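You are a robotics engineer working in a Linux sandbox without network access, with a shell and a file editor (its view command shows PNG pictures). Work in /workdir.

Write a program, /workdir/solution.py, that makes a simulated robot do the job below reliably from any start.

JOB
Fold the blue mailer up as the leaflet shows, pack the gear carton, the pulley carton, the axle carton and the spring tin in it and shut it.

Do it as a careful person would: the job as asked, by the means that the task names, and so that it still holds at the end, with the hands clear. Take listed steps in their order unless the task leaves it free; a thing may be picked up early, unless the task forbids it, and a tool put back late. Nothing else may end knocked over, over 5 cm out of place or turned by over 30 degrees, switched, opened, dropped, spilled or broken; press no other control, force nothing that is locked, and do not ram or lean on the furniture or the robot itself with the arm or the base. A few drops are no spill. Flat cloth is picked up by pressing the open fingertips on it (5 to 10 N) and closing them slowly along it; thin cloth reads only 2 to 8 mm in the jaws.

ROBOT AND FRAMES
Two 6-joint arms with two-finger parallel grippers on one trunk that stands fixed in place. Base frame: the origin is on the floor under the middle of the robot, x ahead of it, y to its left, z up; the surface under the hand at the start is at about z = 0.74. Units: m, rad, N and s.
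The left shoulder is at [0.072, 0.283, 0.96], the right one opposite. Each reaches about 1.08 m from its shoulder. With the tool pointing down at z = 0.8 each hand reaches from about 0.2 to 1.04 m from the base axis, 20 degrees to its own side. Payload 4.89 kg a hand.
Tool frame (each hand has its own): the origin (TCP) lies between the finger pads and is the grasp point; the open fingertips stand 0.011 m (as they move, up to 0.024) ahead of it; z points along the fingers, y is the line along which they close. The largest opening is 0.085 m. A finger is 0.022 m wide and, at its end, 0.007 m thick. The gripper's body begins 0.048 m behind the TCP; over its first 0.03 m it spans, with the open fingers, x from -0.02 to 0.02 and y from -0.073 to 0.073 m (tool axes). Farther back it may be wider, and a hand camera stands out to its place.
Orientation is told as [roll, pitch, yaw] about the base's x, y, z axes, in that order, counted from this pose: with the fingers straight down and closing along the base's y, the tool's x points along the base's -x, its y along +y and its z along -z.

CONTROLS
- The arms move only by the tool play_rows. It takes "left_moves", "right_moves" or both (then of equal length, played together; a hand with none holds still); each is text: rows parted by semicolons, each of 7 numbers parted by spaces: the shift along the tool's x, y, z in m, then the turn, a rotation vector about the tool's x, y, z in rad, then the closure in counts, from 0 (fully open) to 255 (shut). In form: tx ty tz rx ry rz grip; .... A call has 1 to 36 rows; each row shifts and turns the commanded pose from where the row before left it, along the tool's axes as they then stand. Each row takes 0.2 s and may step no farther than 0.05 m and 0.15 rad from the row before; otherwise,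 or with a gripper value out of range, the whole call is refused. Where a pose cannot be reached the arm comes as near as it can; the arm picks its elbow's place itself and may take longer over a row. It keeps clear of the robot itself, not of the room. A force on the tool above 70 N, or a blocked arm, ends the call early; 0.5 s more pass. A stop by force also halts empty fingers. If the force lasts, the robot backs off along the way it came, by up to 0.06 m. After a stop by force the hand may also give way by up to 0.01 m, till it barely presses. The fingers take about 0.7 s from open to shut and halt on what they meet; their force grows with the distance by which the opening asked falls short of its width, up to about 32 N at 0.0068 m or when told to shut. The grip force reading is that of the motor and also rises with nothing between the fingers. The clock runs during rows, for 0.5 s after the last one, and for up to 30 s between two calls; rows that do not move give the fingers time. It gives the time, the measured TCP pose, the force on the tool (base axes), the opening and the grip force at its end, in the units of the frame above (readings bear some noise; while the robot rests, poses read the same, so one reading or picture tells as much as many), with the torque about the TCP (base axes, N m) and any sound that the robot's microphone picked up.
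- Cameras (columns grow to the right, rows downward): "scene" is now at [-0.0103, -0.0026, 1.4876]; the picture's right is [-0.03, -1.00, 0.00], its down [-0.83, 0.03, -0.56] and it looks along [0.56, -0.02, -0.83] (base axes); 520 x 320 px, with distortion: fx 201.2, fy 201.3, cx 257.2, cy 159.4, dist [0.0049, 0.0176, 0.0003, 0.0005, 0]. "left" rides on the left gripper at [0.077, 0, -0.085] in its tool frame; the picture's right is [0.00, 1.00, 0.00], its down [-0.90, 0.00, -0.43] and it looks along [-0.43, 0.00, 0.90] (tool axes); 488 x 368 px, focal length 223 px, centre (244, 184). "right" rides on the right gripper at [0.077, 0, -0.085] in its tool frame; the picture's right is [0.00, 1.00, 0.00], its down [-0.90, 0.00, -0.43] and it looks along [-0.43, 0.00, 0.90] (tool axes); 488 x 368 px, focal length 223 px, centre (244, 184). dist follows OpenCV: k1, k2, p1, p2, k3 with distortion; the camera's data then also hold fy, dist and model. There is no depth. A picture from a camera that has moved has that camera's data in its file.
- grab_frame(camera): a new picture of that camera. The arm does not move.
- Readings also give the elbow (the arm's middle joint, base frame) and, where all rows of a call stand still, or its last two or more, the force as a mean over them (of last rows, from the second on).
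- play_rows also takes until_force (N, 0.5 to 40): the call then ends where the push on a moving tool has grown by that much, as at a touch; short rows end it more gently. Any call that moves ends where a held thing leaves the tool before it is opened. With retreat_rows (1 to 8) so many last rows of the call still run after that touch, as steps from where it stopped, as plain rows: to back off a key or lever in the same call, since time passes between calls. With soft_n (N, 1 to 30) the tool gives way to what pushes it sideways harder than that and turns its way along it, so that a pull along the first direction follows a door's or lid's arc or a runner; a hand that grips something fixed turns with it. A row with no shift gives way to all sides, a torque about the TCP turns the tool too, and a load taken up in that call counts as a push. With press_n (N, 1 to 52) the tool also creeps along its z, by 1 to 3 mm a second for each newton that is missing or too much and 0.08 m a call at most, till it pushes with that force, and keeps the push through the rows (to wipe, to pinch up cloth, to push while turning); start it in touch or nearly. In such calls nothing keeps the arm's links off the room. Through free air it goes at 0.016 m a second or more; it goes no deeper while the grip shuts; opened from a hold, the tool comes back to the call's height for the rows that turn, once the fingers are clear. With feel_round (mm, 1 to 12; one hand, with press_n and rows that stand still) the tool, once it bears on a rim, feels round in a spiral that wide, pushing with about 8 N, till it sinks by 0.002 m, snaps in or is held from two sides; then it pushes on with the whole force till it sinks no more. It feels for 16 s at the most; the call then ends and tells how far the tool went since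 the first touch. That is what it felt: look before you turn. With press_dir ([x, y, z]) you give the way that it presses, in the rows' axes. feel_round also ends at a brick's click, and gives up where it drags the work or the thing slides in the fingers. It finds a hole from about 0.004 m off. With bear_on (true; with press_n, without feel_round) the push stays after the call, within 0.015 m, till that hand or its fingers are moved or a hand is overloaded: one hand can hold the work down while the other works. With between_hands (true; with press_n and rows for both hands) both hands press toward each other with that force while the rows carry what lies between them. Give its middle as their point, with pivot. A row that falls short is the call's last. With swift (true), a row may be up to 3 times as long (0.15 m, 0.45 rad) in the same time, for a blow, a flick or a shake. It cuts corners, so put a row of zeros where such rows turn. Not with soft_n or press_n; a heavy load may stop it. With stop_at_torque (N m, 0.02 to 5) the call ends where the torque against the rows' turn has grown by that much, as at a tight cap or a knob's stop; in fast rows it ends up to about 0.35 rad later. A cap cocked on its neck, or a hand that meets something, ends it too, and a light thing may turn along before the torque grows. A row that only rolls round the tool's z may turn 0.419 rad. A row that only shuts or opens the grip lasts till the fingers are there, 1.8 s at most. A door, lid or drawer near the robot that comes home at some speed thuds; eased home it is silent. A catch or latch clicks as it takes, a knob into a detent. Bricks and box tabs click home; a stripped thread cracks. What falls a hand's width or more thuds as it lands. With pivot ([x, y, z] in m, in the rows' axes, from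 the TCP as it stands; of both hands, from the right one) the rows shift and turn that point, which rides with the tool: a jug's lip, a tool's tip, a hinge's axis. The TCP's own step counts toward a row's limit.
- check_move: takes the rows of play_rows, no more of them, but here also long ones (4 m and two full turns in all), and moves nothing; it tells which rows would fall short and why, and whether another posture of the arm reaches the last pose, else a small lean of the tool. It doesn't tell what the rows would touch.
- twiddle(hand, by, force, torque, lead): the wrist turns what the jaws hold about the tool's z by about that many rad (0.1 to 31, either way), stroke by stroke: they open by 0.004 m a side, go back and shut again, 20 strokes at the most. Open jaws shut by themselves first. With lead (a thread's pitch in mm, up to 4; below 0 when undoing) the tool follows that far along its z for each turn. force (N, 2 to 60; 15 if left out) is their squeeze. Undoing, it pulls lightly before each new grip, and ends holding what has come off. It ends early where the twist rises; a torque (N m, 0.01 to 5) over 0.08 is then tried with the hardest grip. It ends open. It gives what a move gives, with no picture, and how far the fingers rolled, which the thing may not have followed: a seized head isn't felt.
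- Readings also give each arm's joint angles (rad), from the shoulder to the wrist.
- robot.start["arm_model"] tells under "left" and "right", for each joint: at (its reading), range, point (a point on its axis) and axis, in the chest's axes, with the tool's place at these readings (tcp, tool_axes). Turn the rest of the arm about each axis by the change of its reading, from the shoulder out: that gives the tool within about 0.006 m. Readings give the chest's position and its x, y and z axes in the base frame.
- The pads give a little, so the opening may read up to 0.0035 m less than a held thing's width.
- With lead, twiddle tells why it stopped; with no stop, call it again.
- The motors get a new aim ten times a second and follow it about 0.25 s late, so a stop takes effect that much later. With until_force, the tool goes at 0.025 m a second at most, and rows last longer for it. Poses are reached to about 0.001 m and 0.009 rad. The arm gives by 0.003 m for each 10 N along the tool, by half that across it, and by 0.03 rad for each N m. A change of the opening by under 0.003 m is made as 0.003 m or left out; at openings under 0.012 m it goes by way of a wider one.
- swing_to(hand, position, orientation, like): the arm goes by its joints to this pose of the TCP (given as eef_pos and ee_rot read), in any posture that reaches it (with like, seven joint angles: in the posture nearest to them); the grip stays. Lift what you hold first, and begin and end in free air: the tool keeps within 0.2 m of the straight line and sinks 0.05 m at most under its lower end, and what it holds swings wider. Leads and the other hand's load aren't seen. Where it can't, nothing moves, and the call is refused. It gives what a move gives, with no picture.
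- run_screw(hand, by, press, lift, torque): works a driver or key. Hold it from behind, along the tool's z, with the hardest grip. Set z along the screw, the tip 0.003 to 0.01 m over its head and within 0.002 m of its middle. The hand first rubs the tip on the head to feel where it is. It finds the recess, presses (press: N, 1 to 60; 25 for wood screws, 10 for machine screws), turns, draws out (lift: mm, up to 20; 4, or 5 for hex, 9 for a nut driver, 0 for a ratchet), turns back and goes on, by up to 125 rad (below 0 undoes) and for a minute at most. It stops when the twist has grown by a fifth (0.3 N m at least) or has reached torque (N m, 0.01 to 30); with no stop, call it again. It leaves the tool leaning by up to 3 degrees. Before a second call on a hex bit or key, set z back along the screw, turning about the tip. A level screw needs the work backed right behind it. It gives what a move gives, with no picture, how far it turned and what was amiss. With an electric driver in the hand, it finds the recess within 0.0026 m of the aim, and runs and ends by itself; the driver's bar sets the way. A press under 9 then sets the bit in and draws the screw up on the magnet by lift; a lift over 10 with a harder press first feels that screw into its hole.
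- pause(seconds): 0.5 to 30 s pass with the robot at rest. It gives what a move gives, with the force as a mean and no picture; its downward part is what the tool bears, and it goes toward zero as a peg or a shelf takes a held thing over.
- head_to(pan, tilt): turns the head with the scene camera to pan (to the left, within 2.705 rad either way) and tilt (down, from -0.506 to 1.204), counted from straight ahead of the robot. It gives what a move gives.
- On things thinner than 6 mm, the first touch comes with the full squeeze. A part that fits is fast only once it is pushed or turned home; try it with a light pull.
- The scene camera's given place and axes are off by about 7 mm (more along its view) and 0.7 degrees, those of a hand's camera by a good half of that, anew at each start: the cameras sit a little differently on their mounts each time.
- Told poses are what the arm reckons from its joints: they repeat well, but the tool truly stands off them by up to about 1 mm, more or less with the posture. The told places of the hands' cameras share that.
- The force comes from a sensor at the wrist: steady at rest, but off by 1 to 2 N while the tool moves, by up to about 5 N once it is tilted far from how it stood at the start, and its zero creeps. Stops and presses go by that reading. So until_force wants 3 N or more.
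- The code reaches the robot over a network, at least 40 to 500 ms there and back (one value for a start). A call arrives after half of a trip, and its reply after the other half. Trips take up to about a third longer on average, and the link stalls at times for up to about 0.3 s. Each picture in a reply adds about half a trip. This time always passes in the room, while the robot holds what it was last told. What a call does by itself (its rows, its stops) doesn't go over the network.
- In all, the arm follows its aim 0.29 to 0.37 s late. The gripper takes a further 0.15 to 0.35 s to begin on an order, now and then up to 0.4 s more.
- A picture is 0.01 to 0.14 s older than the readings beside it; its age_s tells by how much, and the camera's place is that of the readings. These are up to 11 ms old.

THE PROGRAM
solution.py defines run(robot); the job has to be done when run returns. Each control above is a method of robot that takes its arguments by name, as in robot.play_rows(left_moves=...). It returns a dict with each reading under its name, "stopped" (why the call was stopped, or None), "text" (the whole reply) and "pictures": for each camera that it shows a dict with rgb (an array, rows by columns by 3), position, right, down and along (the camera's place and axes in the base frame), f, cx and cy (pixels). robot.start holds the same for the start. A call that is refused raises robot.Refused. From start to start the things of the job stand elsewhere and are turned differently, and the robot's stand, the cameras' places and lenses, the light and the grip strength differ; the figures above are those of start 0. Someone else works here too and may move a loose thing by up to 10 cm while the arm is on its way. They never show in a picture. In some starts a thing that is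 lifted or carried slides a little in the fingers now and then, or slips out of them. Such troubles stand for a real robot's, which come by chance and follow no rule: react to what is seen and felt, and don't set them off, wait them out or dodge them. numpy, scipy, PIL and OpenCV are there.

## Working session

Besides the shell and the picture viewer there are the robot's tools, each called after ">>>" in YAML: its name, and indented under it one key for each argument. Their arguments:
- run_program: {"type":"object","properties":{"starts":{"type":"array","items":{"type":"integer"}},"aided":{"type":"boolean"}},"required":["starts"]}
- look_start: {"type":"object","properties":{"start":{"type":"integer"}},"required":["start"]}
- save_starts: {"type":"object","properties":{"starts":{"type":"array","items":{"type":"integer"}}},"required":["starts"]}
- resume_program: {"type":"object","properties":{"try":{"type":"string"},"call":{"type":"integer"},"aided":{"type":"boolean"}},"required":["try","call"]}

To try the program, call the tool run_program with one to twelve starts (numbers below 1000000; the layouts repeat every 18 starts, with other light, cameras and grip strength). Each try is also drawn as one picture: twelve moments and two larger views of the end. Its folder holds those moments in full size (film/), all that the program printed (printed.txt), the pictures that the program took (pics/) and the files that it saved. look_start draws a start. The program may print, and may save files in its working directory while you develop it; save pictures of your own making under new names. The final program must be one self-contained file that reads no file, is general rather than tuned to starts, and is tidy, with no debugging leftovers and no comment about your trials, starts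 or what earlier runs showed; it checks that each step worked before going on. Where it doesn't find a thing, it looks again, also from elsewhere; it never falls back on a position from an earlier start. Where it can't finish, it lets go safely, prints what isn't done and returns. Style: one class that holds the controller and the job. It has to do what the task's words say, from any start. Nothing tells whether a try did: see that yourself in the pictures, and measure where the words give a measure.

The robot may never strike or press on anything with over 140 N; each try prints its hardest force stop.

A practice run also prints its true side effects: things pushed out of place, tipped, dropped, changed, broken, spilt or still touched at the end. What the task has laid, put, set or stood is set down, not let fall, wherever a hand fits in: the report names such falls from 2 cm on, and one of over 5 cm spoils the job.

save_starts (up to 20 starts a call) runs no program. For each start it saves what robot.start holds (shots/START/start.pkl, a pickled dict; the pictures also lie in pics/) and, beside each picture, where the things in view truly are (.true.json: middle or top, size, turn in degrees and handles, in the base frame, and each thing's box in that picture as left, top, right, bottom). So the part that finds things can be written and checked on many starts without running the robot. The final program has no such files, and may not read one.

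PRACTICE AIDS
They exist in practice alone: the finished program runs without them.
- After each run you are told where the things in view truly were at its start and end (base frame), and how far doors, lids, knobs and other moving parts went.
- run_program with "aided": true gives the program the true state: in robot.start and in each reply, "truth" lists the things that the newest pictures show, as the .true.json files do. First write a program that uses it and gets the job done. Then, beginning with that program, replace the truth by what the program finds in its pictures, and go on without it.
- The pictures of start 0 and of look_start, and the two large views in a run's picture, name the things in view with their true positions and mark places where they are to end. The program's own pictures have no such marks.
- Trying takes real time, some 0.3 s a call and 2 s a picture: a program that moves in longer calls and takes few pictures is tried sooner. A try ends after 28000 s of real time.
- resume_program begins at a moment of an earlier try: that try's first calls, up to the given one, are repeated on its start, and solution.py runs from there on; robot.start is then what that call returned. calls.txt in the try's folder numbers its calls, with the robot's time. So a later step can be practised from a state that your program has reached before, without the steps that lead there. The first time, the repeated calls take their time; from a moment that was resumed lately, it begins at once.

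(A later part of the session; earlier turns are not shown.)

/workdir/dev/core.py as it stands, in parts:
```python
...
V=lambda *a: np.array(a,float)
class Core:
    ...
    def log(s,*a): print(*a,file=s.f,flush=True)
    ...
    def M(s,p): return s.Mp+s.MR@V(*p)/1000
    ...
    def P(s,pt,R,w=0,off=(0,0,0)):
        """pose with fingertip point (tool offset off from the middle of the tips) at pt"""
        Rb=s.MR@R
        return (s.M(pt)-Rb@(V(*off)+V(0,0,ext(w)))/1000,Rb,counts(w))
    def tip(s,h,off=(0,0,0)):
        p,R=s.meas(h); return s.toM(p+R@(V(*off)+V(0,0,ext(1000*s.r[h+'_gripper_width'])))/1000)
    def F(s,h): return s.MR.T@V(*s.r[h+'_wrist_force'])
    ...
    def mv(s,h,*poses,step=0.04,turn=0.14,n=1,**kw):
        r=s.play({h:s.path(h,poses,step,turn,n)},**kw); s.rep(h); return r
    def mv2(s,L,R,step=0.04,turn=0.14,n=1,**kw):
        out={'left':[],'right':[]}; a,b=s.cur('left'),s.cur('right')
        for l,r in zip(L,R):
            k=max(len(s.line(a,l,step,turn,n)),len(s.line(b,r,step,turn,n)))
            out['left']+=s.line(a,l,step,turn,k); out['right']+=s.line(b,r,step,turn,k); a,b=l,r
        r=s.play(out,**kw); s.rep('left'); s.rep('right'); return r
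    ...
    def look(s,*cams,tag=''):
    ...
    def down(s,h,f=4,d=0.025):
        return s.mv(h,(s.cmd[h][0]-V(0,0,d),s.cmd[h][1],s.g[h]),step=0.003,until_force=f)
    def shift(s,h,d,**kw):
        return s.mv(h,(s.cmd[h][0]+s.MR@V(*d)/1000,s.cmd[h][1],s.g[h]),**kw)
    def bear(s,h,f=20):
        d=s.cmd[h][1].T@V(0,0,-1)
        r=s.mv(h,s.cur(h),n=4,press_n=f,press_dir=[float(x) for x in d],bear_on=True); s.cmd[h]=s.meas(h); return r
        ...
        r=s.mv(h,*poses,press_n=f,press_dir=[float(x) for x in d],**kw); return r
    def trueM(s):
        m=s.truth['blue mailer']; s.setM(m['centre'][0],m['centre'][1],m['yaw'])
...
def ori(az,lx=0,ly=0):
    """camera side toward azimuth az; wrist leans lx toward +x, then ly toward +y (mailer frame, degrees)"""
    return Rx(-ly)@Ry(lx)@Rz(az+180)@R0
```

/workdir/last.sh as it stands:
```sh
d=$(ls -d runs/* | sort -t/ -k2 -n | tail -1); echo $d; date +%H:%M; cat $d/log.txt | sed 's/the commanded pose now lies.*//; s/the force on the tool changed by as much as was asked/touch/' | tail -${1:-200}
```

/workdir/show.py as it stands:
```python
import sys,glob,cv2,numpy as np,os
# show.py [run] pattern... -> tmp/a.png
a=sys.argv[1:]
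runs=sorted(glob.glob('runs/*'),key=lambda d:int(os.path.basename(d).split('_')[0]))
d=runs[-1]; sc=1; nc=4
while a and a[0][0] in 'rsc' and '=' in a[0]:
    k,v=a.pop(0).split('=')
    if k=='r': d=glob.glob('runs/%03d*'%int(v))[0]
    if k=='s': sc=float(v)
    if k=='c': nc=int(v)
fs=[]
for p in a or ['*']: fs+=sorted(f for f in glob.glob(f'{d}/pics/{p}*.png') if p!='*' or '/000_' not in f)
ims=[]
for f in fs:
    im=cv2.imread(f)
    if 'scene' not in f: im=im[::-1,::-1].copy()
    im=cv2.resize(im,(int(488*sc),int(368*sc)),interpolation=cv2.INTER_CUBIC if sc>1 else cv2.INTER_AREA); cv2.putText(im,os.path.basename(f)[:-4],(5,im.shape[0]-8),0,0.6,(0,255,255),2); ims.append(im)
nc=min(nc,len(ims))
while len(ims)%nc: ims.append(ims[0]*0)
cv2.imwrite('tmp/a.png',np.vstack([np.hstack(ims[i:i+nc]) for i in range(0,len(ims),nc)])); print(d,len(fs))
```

```bash
cd /workdir; sh last.sh | cut -c1-220; python3 show.py c=5 s=0.7
```

```text
runs/011_start10
16:13
#1 l -49.0 -30.6 17.9 e 1.1 -0.5 -0.1 F -0.5 0.0 0.7 w0 o -0 0 -0
#1 r 59.7 -131.6 120.6 e -0.2 0.3 0.6 F -0.0 0.1 -0.4 w0 o -0 0 1
#2* l -49.4 -30.3 6.8 e 0.6 -0.3 0.0 F 0.8 -0.1 2.2 w0 o 0 0 -0
#3 l -49.2 -30.5 5.7 e 0.7 -0.3 -1.1 F -5.2 -2.9 29.8 w0 o -0 -0 -0
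#4 r 58.7 -135.8 10.8 e -1.2 0.2 0.8 F -0.2 -0.1 0.2 w0 o -5 -3 30
#5* r 58.7 -135.6 0.0 e -1.2 0.3 0.0 F -0.5 0.1 -0.4 w0 o -5 -3 29
table 0.014061233624795832
#6 r 58.8 -135.6 0.1 e -1.2 0.4 -0.3 F -0.7 0.1 0.0 w0 o -5 -3 30
#7 r 59.3 -126.7 1.6 e -0.6 9.4 1.2 F -0.8 -3.4 5.7 w0 o -4 -3 29
#8 r 59.3 -126.7 1.6 e 0.0 0.0 0.0 F -0.7 -3.6 5.6 w0 o -4 -3 30
edge [  59.2659 -119.6645    1.5861]
#9 r 59.5 -122.0 6.4 e -0.4 3.8 -2.4 F -0.3 0.2 0.3 w0 o -5 -3 30
LOOK #10 10 ('right',) {} ([0.586, -0.127, 0.741], -53.0, 0)
#11 r 60.1 -113.2 13.7 e 0.2 9.9 -3.9 F -0.4 -0.2 -0.9 w0 o -5 -3 30
LOOK #12 20 ('right',) {} ([0.586, -0.127, 0.741], -53.0, 0)
#13 r 59.7 -103.2 17.6 e -0.2 15.6 -8.2 F -0.6 -0.1 -0.5 w0 o -5 -3 29
LOOK #14 30 ('right',) {} ([0.586, -0.127, 0.741], -53.0, 0)
#15 r 60.3 -92.3 20.6 e 0.4 20.7 -12.5 F -0.1 -0.6 -0.7 w0 o -5 -3 30
LOOK #16 40 ('right',) {} ([0.586, -0.127, 0.741], -53.0, 0)
runs/011_start10 4
```

```bash
cd /workdir; cat > dev/e3.py <<'E'
def run(robot):
    s=Core(robot); s.trueM(); L,R='left','right'
    # close-ups of the right gripper
    RL=ori(180,-60,0)
    Rc=V(0.077,0,-0.085)*1000
    def campose(c,RL):
        return (s.M(V(*c)-RL@Rc),s.MR@RL,0)
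    for az,w,c in [(0,0,(-130,-40,100)),(90,0,(-130,-40,100)),(0,85,(-200,-40,130)),(90,85,(-240,-40,130)),(0,0,(-240,-40,130))]:
        s.mv2([campose(c,RL)],[s.P((20,-40,100),ori(az),w)],n=6); s.look(L)
    RL=ori(90,0,20); X=30
    s.mv2([s.P((X,50,120),RL),s.P((X,50,15),RL,0,(11,0,0))],[s.P((X,-132,120),ori(0))]*2)
    s.down(L); s.bear(L,45)
    for name,RR,w,off in [('outer',ori(0),0,(0,-7,0)),('pad',ori(0,0,-5),50,(0,25,0)),('xface',ori(-90),0,(-11,0,0)),('outer-tilt',ori(0,0,-10),0,(0,-7,0))]:
        s.log(name); s.trueM()
        s.mv(R,s.P((X,-128,30),RR,w,off),s.P((X,-128,9),RR,w,off))
        s.down(R); z=s.tip(R,off)[2]; s.log('table',z)
        s.mv(R,s.P((X,-126.5,z),RR,w,off))
        for i in range(8):
            s.shift(R,(0,1.2,0))
            if s.tip(R,off)[2]>z+1.5: break
        s.shift(R,(0,-12,0)); s.look(R)
E
cat dev/core.py dev/e3.py > solution.py
```

```text
(no output)
```

>>> run_program:
  starts: [10]
  aided: true

```text
start 10: the program ran to its end; ended at 82 s after 63 calls; force stops 0; side effects: mailer is still touched; picture: runs/012_start10/film.png
truly, at the start (base frame, m): blue mailer middle [0.585, -0.127, 0.741], turned -53.0 degrees; gear carton middle [0.314, -0.01, 0.749], turned 73.0 degrees; blue mailer inside top [0.589, -0.124, 0.743], turned -53.0 degrees; pulley carton middle [0.357, 0.105, 0.749], turned -82.0 degrees; axle carton middle [0.559, 0.129, 0.748], turned -146.0 degrees; spring tin middle [0.44, 0.225, 0.749], turned -146.0 degrees; blue mailer front wall middle [0.512, -0.183, 0.741], turned to 0.0 degrees (shut 90.0, open 0.0); blue mailer right front ear middle [0.593, -0.288, 0.741], turned to -0.0 degrees (shut 90.0, open 0.0); blue mailer left front ear middle [0.432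, -0.077, 0.741], turned to -0.0 degrees (shut 90.0, open 0.0); blue mailer right outer wall middle [0.671, -0.238, 0.741], turned to 0.0 degrees (shut 90.0, open 0.0); blue mailer left outer wall middle [0.5, -0.016, 0.741], turned to 0.0 degrees (shut 90.0, open 0.0); blue mailer back wall middle [0.659, -0.07, 0.741], turned to -0.0 degrees (shut 90.0, open 0.0); blue mailer left lid wing middle [0.66, 0.081, 0.741], turned to 0.0 degrees (shut 90.0, open 0.0); blue mailer right wall top middle [0.692, -0.266, 0.741], turned to 0.0 degrees (shut 90.0, open 0.0); blue mailer left wall top middle [0.479, 0.012, 0.741], turned to 0.0 degrees (shut 90.0, open 0.0); blue mailer left back ear middle [0.578, 0.034, 0.741], turned to 0.0 degrees (shut 90.0, open 0.0)
truly, at the end (base frame, m): blue mailer middle [0.589, -0.127, 0.741], turned -53.0 degrees; gear carton middle [0.314, -0.01, 0.749], turned 73.0 degrees; blue mailer inside top [0.592, -0.125, 0.743], turned -53.0 degrees; pulley carton middle [0.357, 0.105, 0.749], turned -82.0 degrees; axle carton middle [0.559, 0.129, 0.748], turned -146.0 degrees; spring tin middle [0.44, 0.225, 0.749], turned -146.0 degrees; blue mailer back wall middle [0.663, -0.071, 0.741], turned to 0.1 degrees (shut 90.0, open 0.0); blue mailer front wall middle [0.515, -0.183, 0.742], turned to -0.0 degrees (shut 90.0, open 0.0); blue mailer right back ear middle [0.742, -0.177, 0.742], turned to 0.1 degrees (shut 90.0, open 0.0); blue mailer right front ear middle [0.596, -0.288, 0.742], turned to 0.0 degrees (shut 90.0, open 0.0); blue mailer right outer wall middle [0.673, -0.239, 0.742], turned to 0.1 degrees (shut 90.0, open 0.0); blue mailer lid middle [0.736, -0.016, 0.742], turned to -0.0 degrees (shut 90.0, open 0.0);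 blue mailer right wall top middle [0.695, -0.267, 0.742], turned to -0.0 degrees (shut 90.0, open 0.0); blue mailer right lid wing middle [0.809, -0.111, 0.742], turned to 0.0 degrees (shut 90.0, open 0.0); blue mailer left back ear middle [0.582, 0.034, 0.742], turned to 0.0 degrees (shut 90.0, open 0.0); blue mailer left front ear middle [0.436, -0.077, 0.742], turned to -0.0 degrees (shut 90.0, open 0.0)
truly, parts that move: blue mailer front wall turns from 90 (shut) to 0 (open) degrees: 0 at the start, 0 to 0 on the way, -0 at the end; blue mailer right front ear turns from 90 (shut) to 0 (open) degrees: -0 at the start, -0 to -0 on the way, 0 at the end; blue mailer left front ear turns from 90 (shut) to 0 (open) degrees: -0 at the start, -0 to -0 on the way, -0 at the end; blue mailer right outer wall turns from 90 (shut) to 0 (open) degrees: 0 at the start, 0 to 0.1 on the way, 0.1 at the end; blue mailer left outer wall turns from 90 (shut) to 0 (open) degrees: 0 at the start, 0 to 0 on the way, 0 at the end; blue mailer back wall turns from 90 (shut) to 0 (open) degrees: -0 at the start, -0 to 0.1 on the way, 0.1 at the end; blue mailer left lid wing turns from 90 (shut) to 0 (open) degrees: 0 at the start, 0 to 0 on the way, 0 at the end; blue mailer right wall top turns from 90 (shut) to 0 (open) degrees: 0 at the start, 0 to 0 on the way, -0 at the end
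```

```bash
cd /workdir; sh last.sh | cut -c1-220; python3 show.py c=3 s=1.3 '00[1-9]_left' '01*_left'
```

```text
runs/012_start10
16:15
#1 l -8.2 -40.5 118.1 e -0.1 -0.4 -0.4 F -0.1 -0.1 2.4 w85 o 0 -0 0
#1 r 19.6 -39.5 99.3 e -0.5 0.6 -0.7 F 0.2 -0.0 0.0 w0 o -0 -0 2
LOOK #2  ('left',) {} ([0.585, -0.127, 0.741], -53.0, 0)
   ! right hand out of reach, approached as far as the arm can: row 9 (row 9: joint 6 at its end (1 is at the shoulder); short by 0.001 m and 0.105 rad)
#3 l -8.2 -40.0 118.2 e 0.0 0.0 0.0 F 0.0 -0.1 2.0 w85 o -1 0 1
#3 r 19.2 -39.2 99.5 e 0.0 0.0 0.0 F -1.0 0.4 0.6 w0 o 0 -0 2
LOOK #4  ('left',) {} ([0.585, -0.127, 0.741], -53.0, 0)
#5 l -78.6 -39.8 148.8 e -0.5 0.2 0.3 F 0.8 -0.6 0.9 w85 o -1 0 -0
#5 r 19.3 -39.5 99.8 e -0.7 0.5 -0.0 F -0.6 0.3 -0.1 w85 o 1 -1 1
LOOK #6  ('left',) {} ([0.585, -0.127, 0.741], -53.0, 0)
   ! right hand out of reach, approached as far as the arm can: row 9 (row 9: joint 6 at its end (1 is at the shoulder); short by 0.001 m and 0.105 rad)
#7 l -108.5 -40.1 148.9 e 0.0 0.0 0.0 F 0.7 -0.8 1.4 w85 o -0 -0 -0
#7 r 18.1 -38.7 99.8 e 0.0 0.0 0.0 F -0.2 -0.3 -0.4 w85 o 1 -1 1
LOOK #8  ('left',) {} ([0.585, -0.127, 0.741], -53.0, 0)
#9 l -117.6 -40.1 148.9 e 0.5 -0.1 0.4 F 1.0 -0.1 1.3 w85 o 0 0 -1
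#9 r 20.4 -40.6 99.7 e 0.4 -0.7 -0.3 F 0.0 0.4 -0.7 w0 o 1 -0 1
LOOK #10  ('left',) {} ([0.585, -0.127, 0.741], -53.0, 0)
#11 l 30.6 39.1 19.1 e 0.5 -0.6 0.3 F 0.5 -0.1 0.6 w0 o -0 0 -1
#11 r 30.6 -132.6 119.2 e 0.6 -0.6 -0.8 F -0.5 0.4 -0.6 w0 o 1 -0 1
#12* l 30.5 39.5 6.0 e 0.5 -0.1 0.0 F -0.0 0.6 1.0 w0 o -1 0 -1
#13 l 30.7 39.3 5.5 e 0.6 -0.3 -0.5 F -13.1 -4.9 42.6 w0 o -0 0 -1
outer
#14 r 30.5 -135.6 8.5 e 0.5 -0.7 -0.5 F -1.0 -0.4 -0.3 w0 o -14 -6 47
#15* r 30.8 -135.0 -0.5 e 0.8 -0.1 0.0 F 0.3 -0.1 1.8 w0 o -14 -5 47
table -0.4718040749278618
#16 r 30.5 -133.4 -0.4 e 0.5 -0.0 0.1 F -0.2 -0.1 0.4 w0 o -13 -6 47
#17 r 30.5 -133.3 -0.4 e 0.5 -1.1 0.1 F 0.1 0.1 0.6 w0 o -13 -6 47
#18 r 30.2 -131.7 -0.6 e 0.2 -0.7 -0.1 F -0.2 -0.9 0.8 w0 o -13 -5 47
#19 r 30.7 -130.7 -0.4 e 0.7 -0.9 0.1 F -0.5 -0.8 0.6 w0 o -13 -5 47
#20 r 30.2 -129.2 -0.2 e 0.2 -0.6 0.3 F -0.2 -0.9 1.1 w0 o -13 -5 46
#21 r 30.2 -128.8 -0.2 e 0.2 -1.3 0.3 F 1.0 -4.2 1.7 w0 o -12 -5 46
#22 r 30.4 -128.5 -0.5 e 0.4 -2.2 -0.0 F -0.9 -6.8 2.4 w0 o -12 -5 46
#23 r 30.5 -128.2 -0.5 e 0.5 -2.9 -0.0 F 1.3 -9.4 2.8 w0 o -12 -5 46
#24 r 30.4 -127.8 -0.4 e 0.4 -3.7 0.1 F -0.5 -12.0 3.4 w0 o -11 -4 46
#25 r 30.4 -135.6 -0.4 e 0.4 0.2 0.1 F 0.0 0.4 1.0 w0 o -11 -4 46
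LOOK #26  ('right',) {} ([0.587, -0.127, 0.741], -53.0, 0)
pad
#27 r 30.1 -102.8 11.3 e 0.1 0.2 0.1 F 0.0 0.4 0.3 w50 o -11 -5 46
#28* r 30.3 -102.8 2.5 e 0.3 0.2 0.0 F -0.5 -0.3 2.2 w50 o -11 -4 46
table 0.2997823144875733
#29 r 30.8 -101.7 2.6 e 0.8 -0.2 0.1 F 0.4 -0.1 0.7 w50 o -11 -4 46
#30 r 30.2 -100.7 2.4 e 0.2 -0.4 -0.1 F 0.0 0.0 0.7 w50 o -11 -4 46
#31 r 30.6 -99.7 2.6 e 0.6 -0.6 0.1 F -0.1 -0.2 0.9 w50 o -10 -4 46
#32 r 30.2 -98.5 2.5 e 0.2 -0.5 -0.1 F 0.1 -2.6 1.2 w51 o -10 -4 46
#33 r 30.2 -98.2 2.5 e 0.2 -1.4 -0.2 F 1.2 -4.7 1.7 w51 o -10 -4 46
#34 r 30.3 -98.1 2.2 e 0.3 -2.4 -0.5 F 0.5 -6.5 -0.1 w51 o -10 -4 45
#35 r 30.3 -97.7 2.2 e 0.3 -3.1 -0.6 F 0.9 -9.9 0.7 w52 o -10 -3 45
#36 r 30.4 -97.4 2.1 e 0.4 -4.0 -0.7 F 1.3 -10.9 1.0 w52 o -9 -3 45
#37 r 30.3 -96.9 2.0 e 0.3 -4.6 -0.9 F 1.5 -14.5 1.5 w52 o -9 -2 45
#38 r 30.2 -103.4 2.5 e 0.2 0.6 -0.0 F -0.3 0.3 -0.4 w50 o -9 -3 45
LOOK #39  ('right',) {} ([0.588, -0.127, 0.741], -53.0, 0)
xface
#40 r 30.3 -138.6 8.4 e 0.3 0.3 -0.6 F -0.6 0.2 -0.2 w0 o -9 -3 45
#41* r 30.4 -138.7 -0.3 e 0.4 0.3 0.0 F -1.0 -0.4 1.7 w0 o -8 -2 45
table -0.26688979958267023
#42 r 30.9 -137.5 -0.6 e 0.9 -0.1 -0.3 F -0.7 -0.3 0.9 w0 o -8 -3 45
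#43 r 30.3 -136.7 -0.5 e 0.3 -0.5 -0.2 F -0.4 -0.7 0.9 w0 o -8 -3 45
#44 r 30.9 -135.6 -0.5 e 0.9 -0.6 -0.2 F -0.7 -0.6 1.3 w0 o -8 -2 45
#45 r 30.7 -135.4 -0.5 e 0.7 -1.5 -0.2 F -0.0 -4.4 2.1 w0 o -8 -2 45
#46 r 30.7 -135.4 -0.5 e 0.7 -2.7 -0.2 F -0.7 -7.4 2.9 w0 o -8 -2 45
#47 r 30.8 -135.4 -0.5 e 0.7 -3.7 -0.2 F -0.1 -11.4 3.8 w0 o -8 -2 44
#48 r 30.8 -135.3 -0.5 e 0.7 -4.8 -0.2 F 1.9 -13.4 3.9 w0 o -7 -2 44
#49 r 30.6 -135.1 -0.4 e 0.5 -5.7 -0.1 F 0.5 -15.8 4.5 w0 o -7 -1 44
#50 r 30.4 -134.5 -0.3 e 0.4 -6.3 -0.0 F 1.0 -18.6 5.3 w0 o -6 -0 44
#51 r 30.1 -139.5 -0.3 e 0.1 0.3 -0.0 F -0.2 1.2 0.9 w0 o -6 -0 44
LOOK #52  ('right',) {} ([0.589, -0.127, 0.741], -53.0, 0)
outer-tilt
#53 r 30.6 -134.7 8.1 e 0.6 0.1 0.3 F 0.2 -0.4 0.3 w0 o -6 -0 45
#54* r 30.9 -134.7 0.1 e 1.0 0.1 0.0 F 0.5 -0.2 1.5 w0 o -6 -0 44
table 1.3041269467886085
#55 r 30.5 -133.9 0.1 e 0.5 -0.5 -0.0 F 0.6 -1.2 1.4 w0 o -6 -0 44
#56 r 30.0 -132.5 0.4 e 0.0 -0.4 0.3 F 0.3 -1.0 1.4 w0 o -6 -0 44
#57 r 30.8 -131.5 0.3 e 0.8 -0.5 0.2 F -0.1 -0.8 1.4 w0 o -6 -0 44
#58 r 30.3 -129.9 0.2 e 0.4 -0.1 0.1 F 0.4 -1.4 1.4 w0 o -6 -0 44
#59 r 30.8 -128.8 0.6 e 0.8 -0.2 0.5 F -0.0 -1.7 2.1 w0 o -6 -0 44
#60 r 30.5 -127.5 1.5 e 0.5 -0.2 1.4 F -0.0 -1.9 2.4 w0 o -6 -0 44
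#61 r 30.7 -126.2 1.6 e 0.8 -0.0 1.5 F 0.3 -2.7 5.0 w0 o -6 -0 44
#62 r 30.5 -138.1 0.7 e 0.5 -0.0 0.6 F 0.6 -0.1 0.2 w0 o -6 -0 44
LOOK #63  ('right',) {} ([0.589, -0.127, 0.741], -53.0, 0)
runs/012_start10 5
```

View /workdir/tmp/a.png

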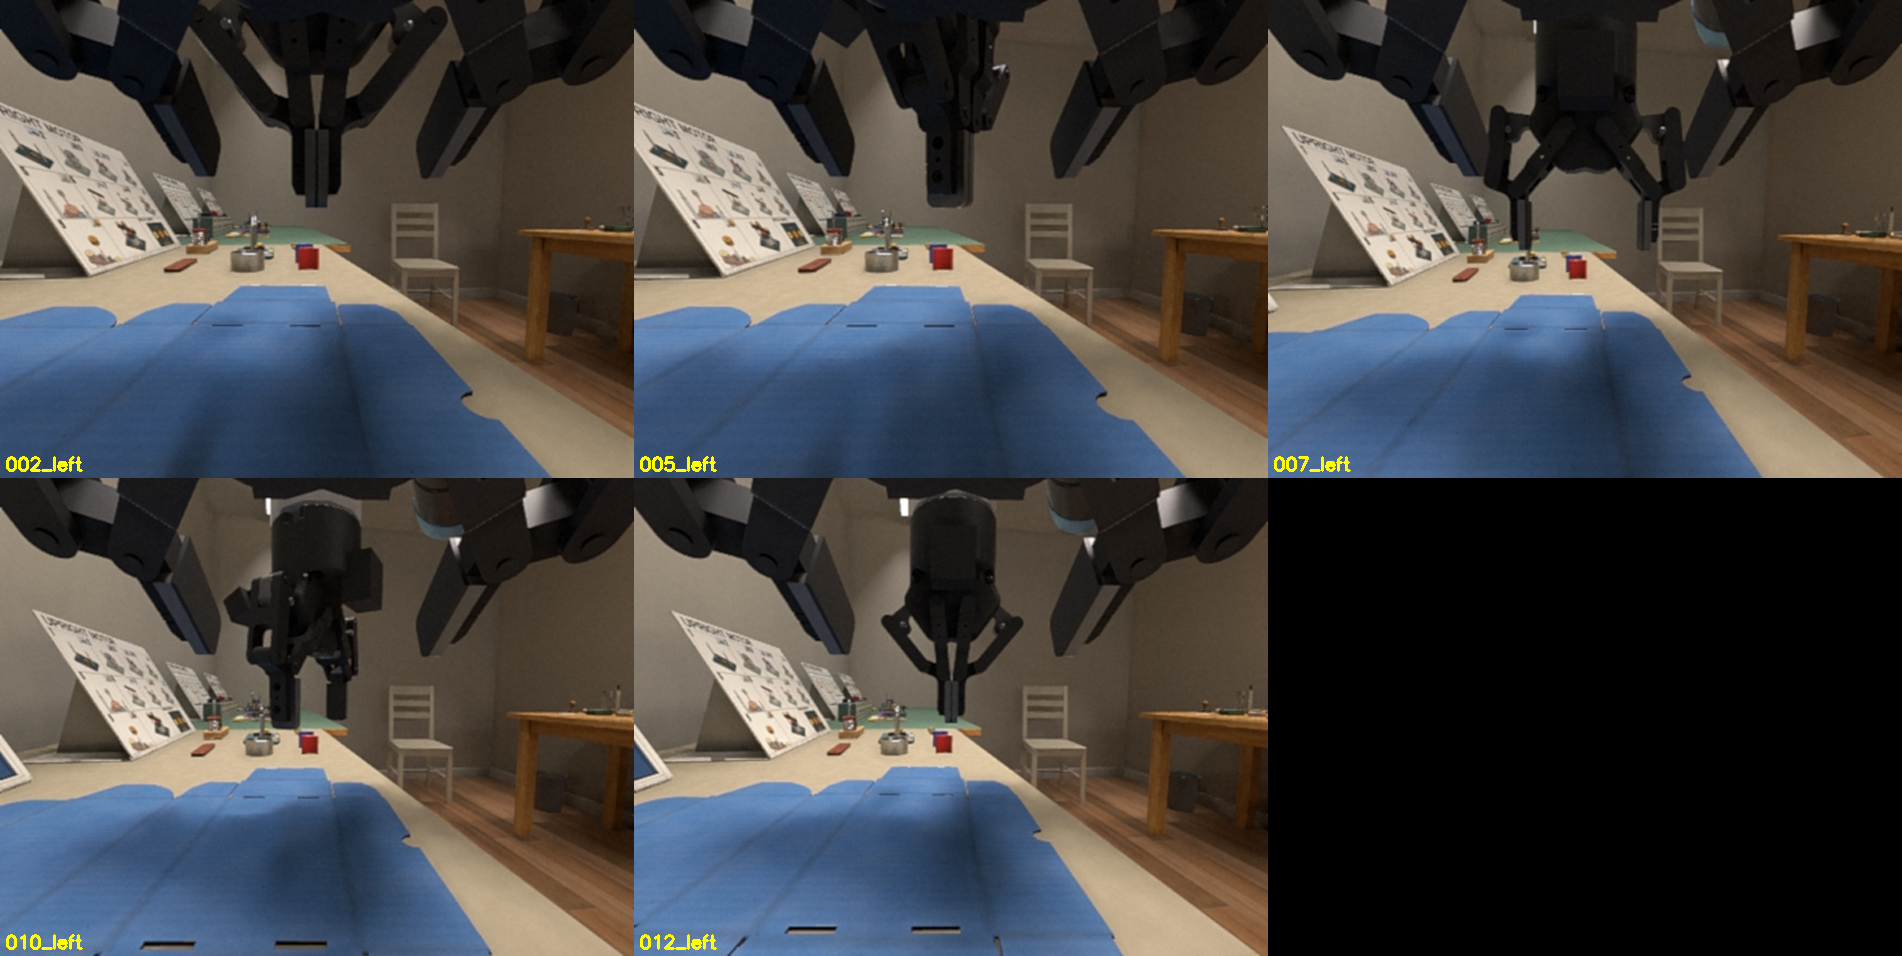

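```bash
cd /workdir
python3 - <<'E'
s=open('dev/core.py').read()
s=s.replace("    def trueM(s):","""    def edge(s,h,d,f=6,first=5,n=10):
        d=V(*d); f0=s.F(h)@d
        s.shift(h,d*first+V(0,0,-0.5),step=0.002)
        for i in range(n):
            x=f0-s.F(h)@d
            if x>f-0.7: return True
            s.shift(h,d*(1.8 if x<2.5 else max((f-x)/3,0.7)))
        return False
    def trueM(s):""")
open('dev/core.py','w').write(s)
E
cat > dev/e2.py <<'E'
def run(robot):
    s=Core(robot); s.trueM(); L,R='left','right'
    RL=ori(180,-20,15); X=60
    s.mv2([s.P((-50,-30,120),RL),s.P((-50,-30,18),RL)],[s.P((X,-132,120),ori(0))]*2)
    s.down(L); s.bear(L,30)
    RR,w,off=ori(0),0,(0,-5.5,0)
    s.mv(R,s.P((X,-129,40),RR,w,off),s.P((X,-129,9),RR,w,off))
    s.down(R); z=s.tip(R,off)[2]; s.log('table',z)
    s.edge(R,(0,1,0))
    t=s.tip(R,off); s.log('edge',t); r=-61.5-t[1]-1.8
    def arc(a,r): return V(X,-61.5-r*np.cos(a*D),1.5+r*np.sin(a*D))
    def at(a,r,d): return s.P(arc(a,r)-V(0,0,d),RR,w,off)
    for a in (10,20,30,40):
        s.mv(R,*[at(b,r,1.8+b/20) for b in np.linspace(a-10,a,4)[1:]])
        s.look(R,tag=a)
    if s.truth['blue mailer front wall']['now']<20: return
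    s.mv(R,at(50,r,5),at(60,r,6),n=2);s.look(R,tag=60)
    s.mv(R,s.P((X,-135,45),RR,w,off),n=6); s.look(R,tag='free')
    for top in (90,110,130,150):
        s.mv(R,s.P((X,-125,15),RR,w,off),n=2)
        s.mv(R,s.P((X,-95,32),RR,w,off),*[at(a,55,0) for a in np.arange(60,top+1,10)],n=2); s.look(R,tag=top)
        s.mv(R,*[at(a,55,0) for a in np.arange(top-10,59,-10)],s.P((X,-125,35),RR,w,off),n=1); s.look(R,tag='free')
    robot.pause(seconds=10); s.look(R,'scene')
E
cat dev/core.py dev/e2.py > solution.py
```

```text
(no output)
```

>>> run_program:
  starts: [10]
  aided: true

```text
start 10: the program ran to its end; ended at 23 s after 17 calls; force stops 0; side effects: mailer is still touched; picture: runs/013_start10/film.png
truly, at the start (base frame, m): blue mailer middle [0.585, -0.127, 0.741], turned -53.0 degrees; gear carton middle [0.314, -0.01, 0.749], turned 73.0 degrees; blue mailer inside top [0.589, -0.124, 0.743], turned -53.0 degrees; pulley carton middle [0.357, 0.105, 0.749], turned -82.0 degrees; axle carton middle [0.559, 0.129, 0.748], turned -146.0 degrees; spring tin middle [0.44, 0.225, 0.749], turned -146.0 degrees; blue mailer front wall middle [0.512, -0.183, 0.741], turned to 0.0 degrees (shut 90.0, open 0.0); blue mailer right front ear middle [0.593, -0.288, 0.741], turned to -0.0 degrees (shut 90.0, open 0.0); blue mailer left front ear middle [0.432, -0.077, 0.741], turned to -0.0 degrees (shut 90.0, open 0.0); blue mailer right outer wall middle [0.671, -0.238, 0.741], turned to 0.0 degrees (shut 90.0, open 0.0); blue mailer left outer wall middle [0.5, -0.016, 0.741], turned to 0.0 degrees (shut 90.0, open 0.0); blue mailer back wall middle [0.659, -0.07, 0.741], turned to -0.0 degrees (shut 90.0, open 0.0); blue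 mailer left lid wing middle [0.66, 0.081, 0.741], turned to 0.0 degrees (shut 90.0, open 0.0); blue mailer right wall top middle [0.692, -0.266, 0.741], turned to 0.0 degrees (shut 90.0, open 0.0); blue mailer left wall top middle [0.479, 0.012, 0.741], turned to 0.0 degrees (shut 90.0, open 0.0); blue mailer left back ear middle [0.578, 0.034, 0.741], turned to 0.0 degrees (shut 90.0, open 0.0)
truly, at the end (base frame, m): blue mailer middle [0.586, -0.127, 0.741], turned -52.0 degrees; gear carton middle [0.314, -0.01, 0.749], turned 73.0 degrees; blue mailer inside top [0.589, -0.124, 0.743], turned -52.0 degrees; pulley carton middle [0.357, 0.105, 0.749], turned -82.0 degrees; axle carton middle [0.559, 0.129, 0.748], turned -146.0 degrees; spring tin middle [0.44, 0.225, 0.749], turned -146.0 degrees; blue mailer front wall middle [0.512, -0.183, 0.742], turned to 0.2 degrees (shut 90.0, open 0.0); blue mailer left outer wall middle [0.501, -0.016, 0.741], turned to 0.0 degrees (shut 90.0, open 0.0); blue mailer right front ear middle [0.594, -0.288, 0.742], turned to 0.0 degrees (shut 90.0, open 0.0); blue mailer left front ear middle [0.433, -0.078, 0.742], turned to 0.0 degrees (shut 90.0, open 0.0); blue mailer left wall top middle [0.479, 0.012, 0.742], turned to -0.0 degrees (shut 90.0, open 0.0); blue mailer back wall middle [0.66, -0.07, 0.742], turned to -0.0 degrees (shut 90.0, open 0.0); blue mailer left back ear middle [0.578, 0.034, 0.742], turned to 0.0 degrees (shut 90.0, open 0.0); blue mailer right outer wall middle [0.671, -0.238, 0.742], turned to 0.0 degrees (shut 90.0, open 0.0); blue mailer left inner wall middle [0.458, 0.039, 0.742], turned to -0.0 degrees (shut 90.0, open 0.0); blue mailer right wall top middle [0.693, -0.265, 0.742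], turned to -0.0 degrees (shut 90.0, open 0.0)
truly, parts that move: blue mailer front wall turns from 90 (shut) to 0 (open) degrees: 0 at the start, 0 to 6.9 on the way, 0.2 at the end; blue mailer right front ear turns from 90 (shut) to 0 (open) degrees: -0 at the start, -0 to -0 on the way, 0 at the end; blue mailer left front ear turns from 90 (shut) to 0 (open) degrees: -0 at the start, -0 to -0 on the way, 0 at the end; blue mailer right outer wall turns from 90 (shut) to 0 (open) degrees: 0 at the start, 0 to 0 on the way, 0 at the end; blue mailer left outer wall turns from 90 (shut) to 0 (open) degrees: 0 at the start, 0 to 0 on the way, 0 at the end; blue mailer back wall turns from 90 (shut) to 0 (open) degrees: -0 at the start, -0 to -0 on the way, -0 at the end; blue mailer left lid wing turns from 90 (shut) to 0 (open) degrees: 0 at the start, 0 to 0 on the way, 0 at the end; blue mailer right wall top turns from 90 (shut) to 0 (open) degrees: 0 at the start, 0 to 0 on the way, -0 at the end
```

```bash
cd /workdir; sh last.sh | cut -c1-220; python3 show.py c=5 s=0.7
```

```text
runs/013_start10
16:17
#1 l -49.0 -30.6 17.9 e 1.1 -0.5 -0.1 F -0.5 0.0 0.7 w0 o -0 0 -0
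#1 r 59.7 -131.6 120.6 e -0.2 0.3 0.6 F -0.0 0.1 -0.4 w0 o -0 0 1
#2* l -49.4 -30.3 6.8 e 0.6 -0.3 0.0 F 0.8 -0.1 2.2 w0 o 0 0 -0
#3 l -49.2 -30.5 5.7 e 0.7 -0.3 -1.1 F -5.2 -2.9 29.8 w0 o -0 -0 -0
#4 r 58.5 -134.5 9.8 e -1.5 -0.0 0.8 F -0.2 -0.1 0.1 w0 o -6 -3 30
#5* r 58.8 -134.4 -0.2 e -1.2 0.0 0.0 F -0.1 -0.2 -0.1 w0 o -5 -3 30
table -0.1889387628751793
#6 r 59.3 -129.3 -0.4 e -0.7 0.2 0.3 F 0.5 -0.5 1.2 w0 o -5 -3 30
#7 r 59.1 -129.0 -0.4 e -0.9 -1.2 0.3 F 0.1 -4.6 2.4 w0 o -5 -3 30
#8 r 59.1 -128.8 -0.4 e -0.9 -1.7 0.3 F 0.2 -5.3 2.7 w0 o -5 -3 30
#9 r 59.2 -128.5 -0.3 e -0.8 -2.1 0.4 F -1.2 -6.7 3.2 w0 o -5 -2 30
edge [  59.1811 -123.0376   -0.3271]
#10 r 59.1 -127.8 7.3 e -0.8 -1.9 -2.3 F 0.4 -4.2 -2.1 w0 o -4 -2 29
LOOK #11 10 ('right',) {'fw': 6.9} ([0.586, -0.127, 0.741], -52.0, 0)
#12 r 59.1 -122.2 18.4 e -0.9 0.8 -0.7 F 0.3 -0.2 -0.9 w0 o -4 -2 30
LOOK #13 20 ('right',) {} ([0.586, -0.127, 0.741], -52.0, 0)
#14 r 59.2 -118.1 27.5 e -0.8 0.6 -0.6 F -0.3 -0.4 -0.8 w0 o -4 -2 29
LOOK #15 30 ('right',) {} ([0.586, -0.127, 0.741], -52.0, 0)
#16 r 58.9 -112.3 36.0 e -1.1 0.4 -0.1 F -0.7 -0.6 -0.6 w0 o -4 -2 29
LOOK #17 40 ('right',) {} ([0.586, -0.127, 0.741], -52.0, 0)
runs/013_start10 4
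```

```bash
cd /workdir; cat > dev/e2.py <<'E'
def run(robot):
    s=Core(robot); s.trueM(); L,R='left','right'
    RL=ori(90,0,35); X=30
    s.mv2([s.P((X-20,0,120),RL),s.P((X-20,0,18),RL)],[s.P((X,-152,120),ori(0))]*2)
    s.down(L); s.bear(L,40)
    RR,w,off=ori(0,0,-6),45,(0,22.5,0)
    s.mv(R,s.P((X,-129,40),RR,w,off),s.P((X,-129,9),RR,w,off))
    s.down(R); z=s.tip(R,off)[2]; s.log('table',z)
    s.edge(R,(0,1,0),f=10)
    t=s.tip(R,off); s.log('edge',t); r=-61.5-t[1]-3.3
    def arc(a,r): return V(X,-61.5-r*np.cos(a*D),1.5+r*np.sin(a*D))
    def at(a,r,d,lean=6): return s.P(arc(a,r)-V(0,0,d),ori(0,0,-lean),w,off)
    for a in (10,20,30,40):
        s.mv(R,*[at(b,r,1.+b/20) for b in np.linspace(a-10,a,4)[1:]])
        s.look(R,tag=a)
    if s.truth['blue mailer front wall']['now']<20: return
    s.mv(R,at(50,r,4),at(60,r,5),n=2);s.look(R,tag=60)
    s.mv(R,s.P((X,-125,50),RR,w,off),s.P((X,-135,35),RR,w,off),n=6); s.look(R,tag='free')
    w,off=0,(0,-5.5,0)
    s.mv(L,s.P((X-20,0,40),RL));  RL=ori(180,-30,10); s.mv(L,s.P((-70,-10,40),RL),s.P((-70,-10,18),RL)); s.down(L); s.bear(L,30)
    X=70
    s.mv(R,s.P((X,-140,80),RR,45,off),s.P((X,-140,80),RR,w,off),n=4)
    for top in (90,110,130,150):
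        s.mv(R,s.P((X,-135,15),RR,w,off),n=2)
        s.mv(R,s.P((X,-95,32),RR,w,off),*[at(a,55,0) for a in np.arange(60,top+1,10)],n=2); s.look(R,tag=top)
        s.mv(R,*[at(a,55,0) for a in np.arange(top-10,59,-10)],s.P((X,-125,35),RR,w,off),n=1); s.look(R,tag='free')
    robot.pause(seconds=10); s.look(R,'scene')
E
cat dev/core.py dev/e2.py > solution.py
```

```text
(no output)
```

>>> run_program:
  starts: [10]
  aided: true

```text
start 10: the program ran to its end; ended at 87 s after 50 calls; force stops 0; side effects: mailer is still touched; picture: runs/014_start10/film.png
truly, at the start (base frame, m): blue mailer middle [0.585, -0.127, 0.741], turned -53.0 degrees; gear carton middle [0.314, -0.01, 0.749], turned 73.0 degrees; blue mailer inside top [0.589, -0.124, 0.743], turned -53.0 degrees; pulley carton middle [0.357, 0.105, 0.749], turned -82.0 degrees; axle carton middle [0.559, 0.129, 0.748], turned -146.0 degrees; spring tin middle [0.44, 0.225, 0.749], turned -146.0 degrees; blue mailer front wall middle [0.512, -0.183, 0.741], turned to 0.0 degrees (shut 90.0, open 0.0); blue mailer right front ear middle [0.593, -0.288, 0.741], turned to -0.0 degrees (shut 90.0, open 0.0); blue mailer left front ear middle [0.432, -0.077, 0.741], turned to -0.0 degrees (shut 90.0, open 0.0); blue mailer right outer wall middle [0.671, -0.238, 0.741], turned to 0.0 degrees (shut 90.0, open 0.0); blue mailer left outer wall middle [0.5, -0.016, 0.741], turned to 0.0 degrees (shut 90.0, open 0.0); blue mailer back wall middle [0.659, -0.07, 0.741], turned to -0.0 degrees (shut 90.0, open 0.0); blue mailer left lid wing middle [0.66, 0.081, 0.741], turned to 0.0 degrees (shut 90.0, open 0.0); blue mailer right wall top middle [0.692, -0.266, 0.741],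 turned to 0.0 degrees (shut 90.0, open 0.0); blue mailer left wall top middle [0.479, 0.012, 0.741], turned to 0.0 degrees (shut 90.0, open 0.0); blue mailer left back ear middle [0.578, 0.034, 0.741], turned to 0.0 degrees (shut 90.0, open 0.0)
truly, at the end (base frame, m): blue mailer middle [0.594, -0.121, 0.741], turned -48.0 degrees; gear carton middle [0.314, -0.01, 0.749], turned 73.0 degrees; blue mailer inside top [0.597, -0.118, 0.743], turned -48.0 degrees; pulley carton middle [0.357, 0.105, 0.749], turned -82.0 degrees; axle carton middle [0.559, 0.129, 0.748], turned -146.0 degrees; spring tin middle [0.44, 0.225, 0.749], turned -146.0 degrees; blue mailer left outer wall middle [0.5, -0.017, 0.742], turned to 0.1 degrees (shut 90.0, open 0.0); blue mailer left front ear middle [0.442, -0.08, 0.76], turned to 0.0 degrees (shut 90.0, open 0.0); blue mailer front wall middle [0.53, -0.179, 0.761], turned to 38.3 degrees (shut 90.0, open 0.0); blue mailer left wall top middle [0.477, 0.009, 0.742], turned to -0.0 degrees (shut 90.0, open 0.0); blue mailer right front ear middle [0.619, -0.277, 0.76], turned to 0.0 degrees (shut 90.0, open 0.0); blue mailer left back ear middle [0.573, 0.039, 0.742], turned to 0.1 degrees (shut 90.0, open 0.0); blue mailer left inner wall middle [0.454, 0.034, 0.742], turned to -0.0 degrees (shut 90.0, open 0.0); blue mailer back wall middle [0.663, -0.059, 0.742], turned to 0.0 degrees (shut 90.0, open 0.0); blue mailer right outer wall middle [0.687, -0.225, 0.742], turned to 0.3 degrees (shut 90.0, open 0.0); blue mailer right wall top middle [0.711, -0.251, 0.742], turned to -0.0 degrees (shut 90.0, open 0.0)
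truly, parts that move: blue mailer front wall turns from 90 (shut) to 0 (open) degrees: 0 at the start, 0 to 78.8 on the way, 38.3 at the end; blue mailer right front ear turns from 90 (shut) to 0 (open) degrees: -0 at the start, -0 to -0 on the way, 0 at the end; blue mailer left front ear turns from 90 (shut) to 0 (open) degrees: -0 at the start, -0 to -0 on the way, 0 at the end; blue mailer right outer wall turns from 90 (shut) to 0 (open) degrees: 0 at the start, 0 to 0.3 on the way, 0.3 at the end; blue mailer left outer wall turns from 90 (shut) to 0 (open) degrees: 0 at the start, 0 to 0.1 on the way, 0.1 at the end; blue mailer back wall turns from 90 (shut) to 0 (open) degrees: -0 at the start, -0 to -0 on the way, 0 at the end; blue mailer left lid wing turns from 90 (shut) to 0 (open) degrees: 0 at the start, 0 to 0 on the way, 0 at the end; blue mailer right wall top turns from 90 (shut) to 0 (open) degrees: 0 at the start, 0 to 0 on the way, -0 at the end
```

```bash
cd /workdir; sh last.sh | cut -c1-220; python3 show.py c=5 s=0.7
```

```text
runs/014_start10
16:20
#1 l 9.7 -0.2 17.9 e -0.2 -0.2 -0.2 F 0.4 0.1 0.9 w0 o -0 0 -1
#1 r 30.2 -151.7 120.5 e 0.3 0.3 0.5 F -0.5 0.0 -0.9 w0 o 0 0 1
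#2* l 9.9 0.2 8.8 e -0.0 0.2 0.0 F 0.5 0.8 1.5 w0 o -0 0 -1
#3 l 10.0 0.1 8.3 e 0.1 0.3 -0.7 F -8.8 -3.4 40.2 w0 o -0 -0 -0
#4 r 30.2 -106.7 11.7 e 0.2 -0.1 0.3 F -0.3 -0.4 -0.8 w45 o -8 -3 40
#5* r 30.7 -106.6 2.5 e 0.7 0.1 0.0 F -0.3 -0.8 2.0 w46 o -9 -4 42
table 0.22996388255147604
#6 r 30.1 -102.4 2.6 e 0.1 -0.6 0.6 F 0.3 -0.8 1.1 w46 o -8 -3 40
#7 r 29.9 -100.7 2.3 e -0.1 -0.8 0.3 F -0.0 -1.7 1.5 w46 o -9 -3 40
#8 r 30.0 -100.1 2.4 e 0.0 -1.9 0.3 F -0.2 -6.6 1.3 w46 o -8 -3 40
#9 r 30.0 -99.9 2.4 e 0.0 -2.9 0.2 F -0.5 -8.0 2.2 w47 o -8 -3 40
#10 r 30.1 -99.4 2.3 e 0.2 -3.3 0.0 F 0.4 -11.6 2.4 w47 o -8 -3 40
edge [  30.0085 -121.8405    0.2757]
#11 r 30.1 -98.7 11.3 e 0.2 -3.1 -1.2 F 0.4 -9.9 -1.5 w47 o -8 -3 40
LOOK #12 10 ('right',) {'fw': 8.1} ([0.586, -0.127, 0.741], -53.0, 0)
#13 r 30.3 -96.4 19.5 e 0.3 -3.3 -2.1 F 1.4 -11.2 -2.2 w47 o -8 -2 40
LOOK #14 20 ('right',) {'fw': 16.0} ([0.586, -0.127, 0.741], -53.0, 0)
#15 r 30.3 -92.1 29.7 e 0.3 -3.2 -0.6 F 0.3 -12.4 -0.4 w47 o -7 -2 40
LOOK #16 30 ('right',) {'fw': 25.8} ([0.586, -0.127, 0.741], -53.0, 0)
#17 r 30.2 -87.4 37.5 e 0.3 -4.1 -0.4 F 0.8 -13.0 2.3 w47 o -7 -2 39
LOOK #18 40 ('right',) {'fw': 34.4} ([0.586, -0.127, 0.741], -53.0, 0)
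#19 r 30.3 -72.5 52.4 e 0.4 -4.2 3.7 F 0.4 -15.6 13.1 w48 o -6 -1 39
LOOK #20 60 ('right',) {'fw': 53.4} ([0.587, -0.127, 0.741], -52.0, 0)
#21 r 30.2 -112.0 37.7 e 0.2 0.7 0.3 F 0.0 0.0 0.0 w45 o -7 -1 40
LOOK #22 free ('right',) {'fw': 24.1} ([0.587, -0.127, 0.741], -52.0, 0)
#23 l 10.0 -0.9 22.8 e 0.1 -1.1 -17.1 F -0.2 0.2 0.1 w0 o -0 -0 -0
#24 l -70.0 -10.7 7.5 e -0.2 -0.9 -10.6 F -1.5 -1.5 15.0 w0 o -0 -0 -0
#25* l -70.1 -10.6 7.9 e -0.2 -0.9 -4.5 F -0.4 -0.2 3.5 w0 o 0 0 -1
#26 l -70.2 -10.7 7.3 e -0.4 -0.9 -5.2 F -4.4 -3.0 29.8 w0 o 0 0 -0
#27 r 69.8 -144.5 79.6 e -0.2 0.9 0.2 F -0.2 0.5 -0.6 w0 o -4 -3 30
#28 r 70.3 -140.5 14.9 e 0.4 -0.0 0.5 F 0.6 0.4 0.0 w0 o -4 -3 30
#29 r 70.3 -67.1 57.7 e 0.3 -0.1 1.8 F -2.3 -5.2 3.7 w0 o -4 4 29
LOOK #30 90 ('right',) {'fw': 78.8} ([0.592, -0.122, 0.741], -49.0, 0)
#31 r 69.8 -129.8 34.9 e -0.1 0.6 0.5 F 0.0 0.2 -0.4 w0 o -4 4 30
LOOK #32 free ('right',) {'fw': 38.3} ([0.592, -0.122, 0.741], -49.0, 0)
#33 r 70.4 -140.1 15.0 e 0.5 0.3 0.6 F -0.2 0.5 0.2 w0 o -4 3 30
#34 r 70.5 -47.8 53.0 e 0.5 0.4 0.4 F -0.3 -0.0 0.0 w0 o -5 4 30
LOOK #35 110 ('right',) {'fw': 38.3} ([0.593, -0.121, 0.741], -49.0, 0)
#36 r 70.1 -130.2 35.4 e 0.1 0.2 1.0 F 0.2 0.4 0.0 w0 o -4 4 30
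LOOK #37 free ('right',) {'fw': 38.3} ([0.593, -0.121, 0.741], -49.0, 0)
#38 r 70.1 -139.8 15.0 e 0.1 0.7 0.6 F 0.3 0.8 0.2 w0 o -4 4 30
#39 r 70.8 -31.3 43.4 e 0.9 0.3 0.4 F -0.3 -0.4 0.0 w0 o -4 4 29
LOOK #40 130 ('right',) {'fw': 38.3} ([0.593, -0.121, 0.741], -48.0, 0)
#41 r 70.3 -129.6 35.1 e 0.4 0.8 0.7 F 0.3 0.0 0.0 w0 o -4 4 30
LOOK #42 free ('right',) {'fw': 38.3} ([0.593, -0.121, 0.741], -48.0, 0)
#43 r 69.5 -140.2 15.6 e -0.4 0.2 1.2 F 0.4 0.3 -0.2 w0 o -4 4 30
#44 r 71.1 -19.2 29.3 e 1.1 0.1 0.9 F 0.2 -0.7 0.1 w0 o -4 4 30
LOOK #45 150 ('right',) {'fw': 38.3} ([0.594, -0.121, 0.741], -48.0, 0)
#46 r 69.4 -130.3 35.5 e -0.5 0.1 1.1 F 0.5 0.1 0.1 w0 o -3 4 30
LOOK #47 free ('right',) {'fw': 38.3} ([0.594, -0.121, 0.741], -48.0, 0)
LOOK #49  ('right', 'scene') {'fw': 38.3} ([0.594, -0.121, 0.741], -48.0, 0)
runs/014_start10 16
```

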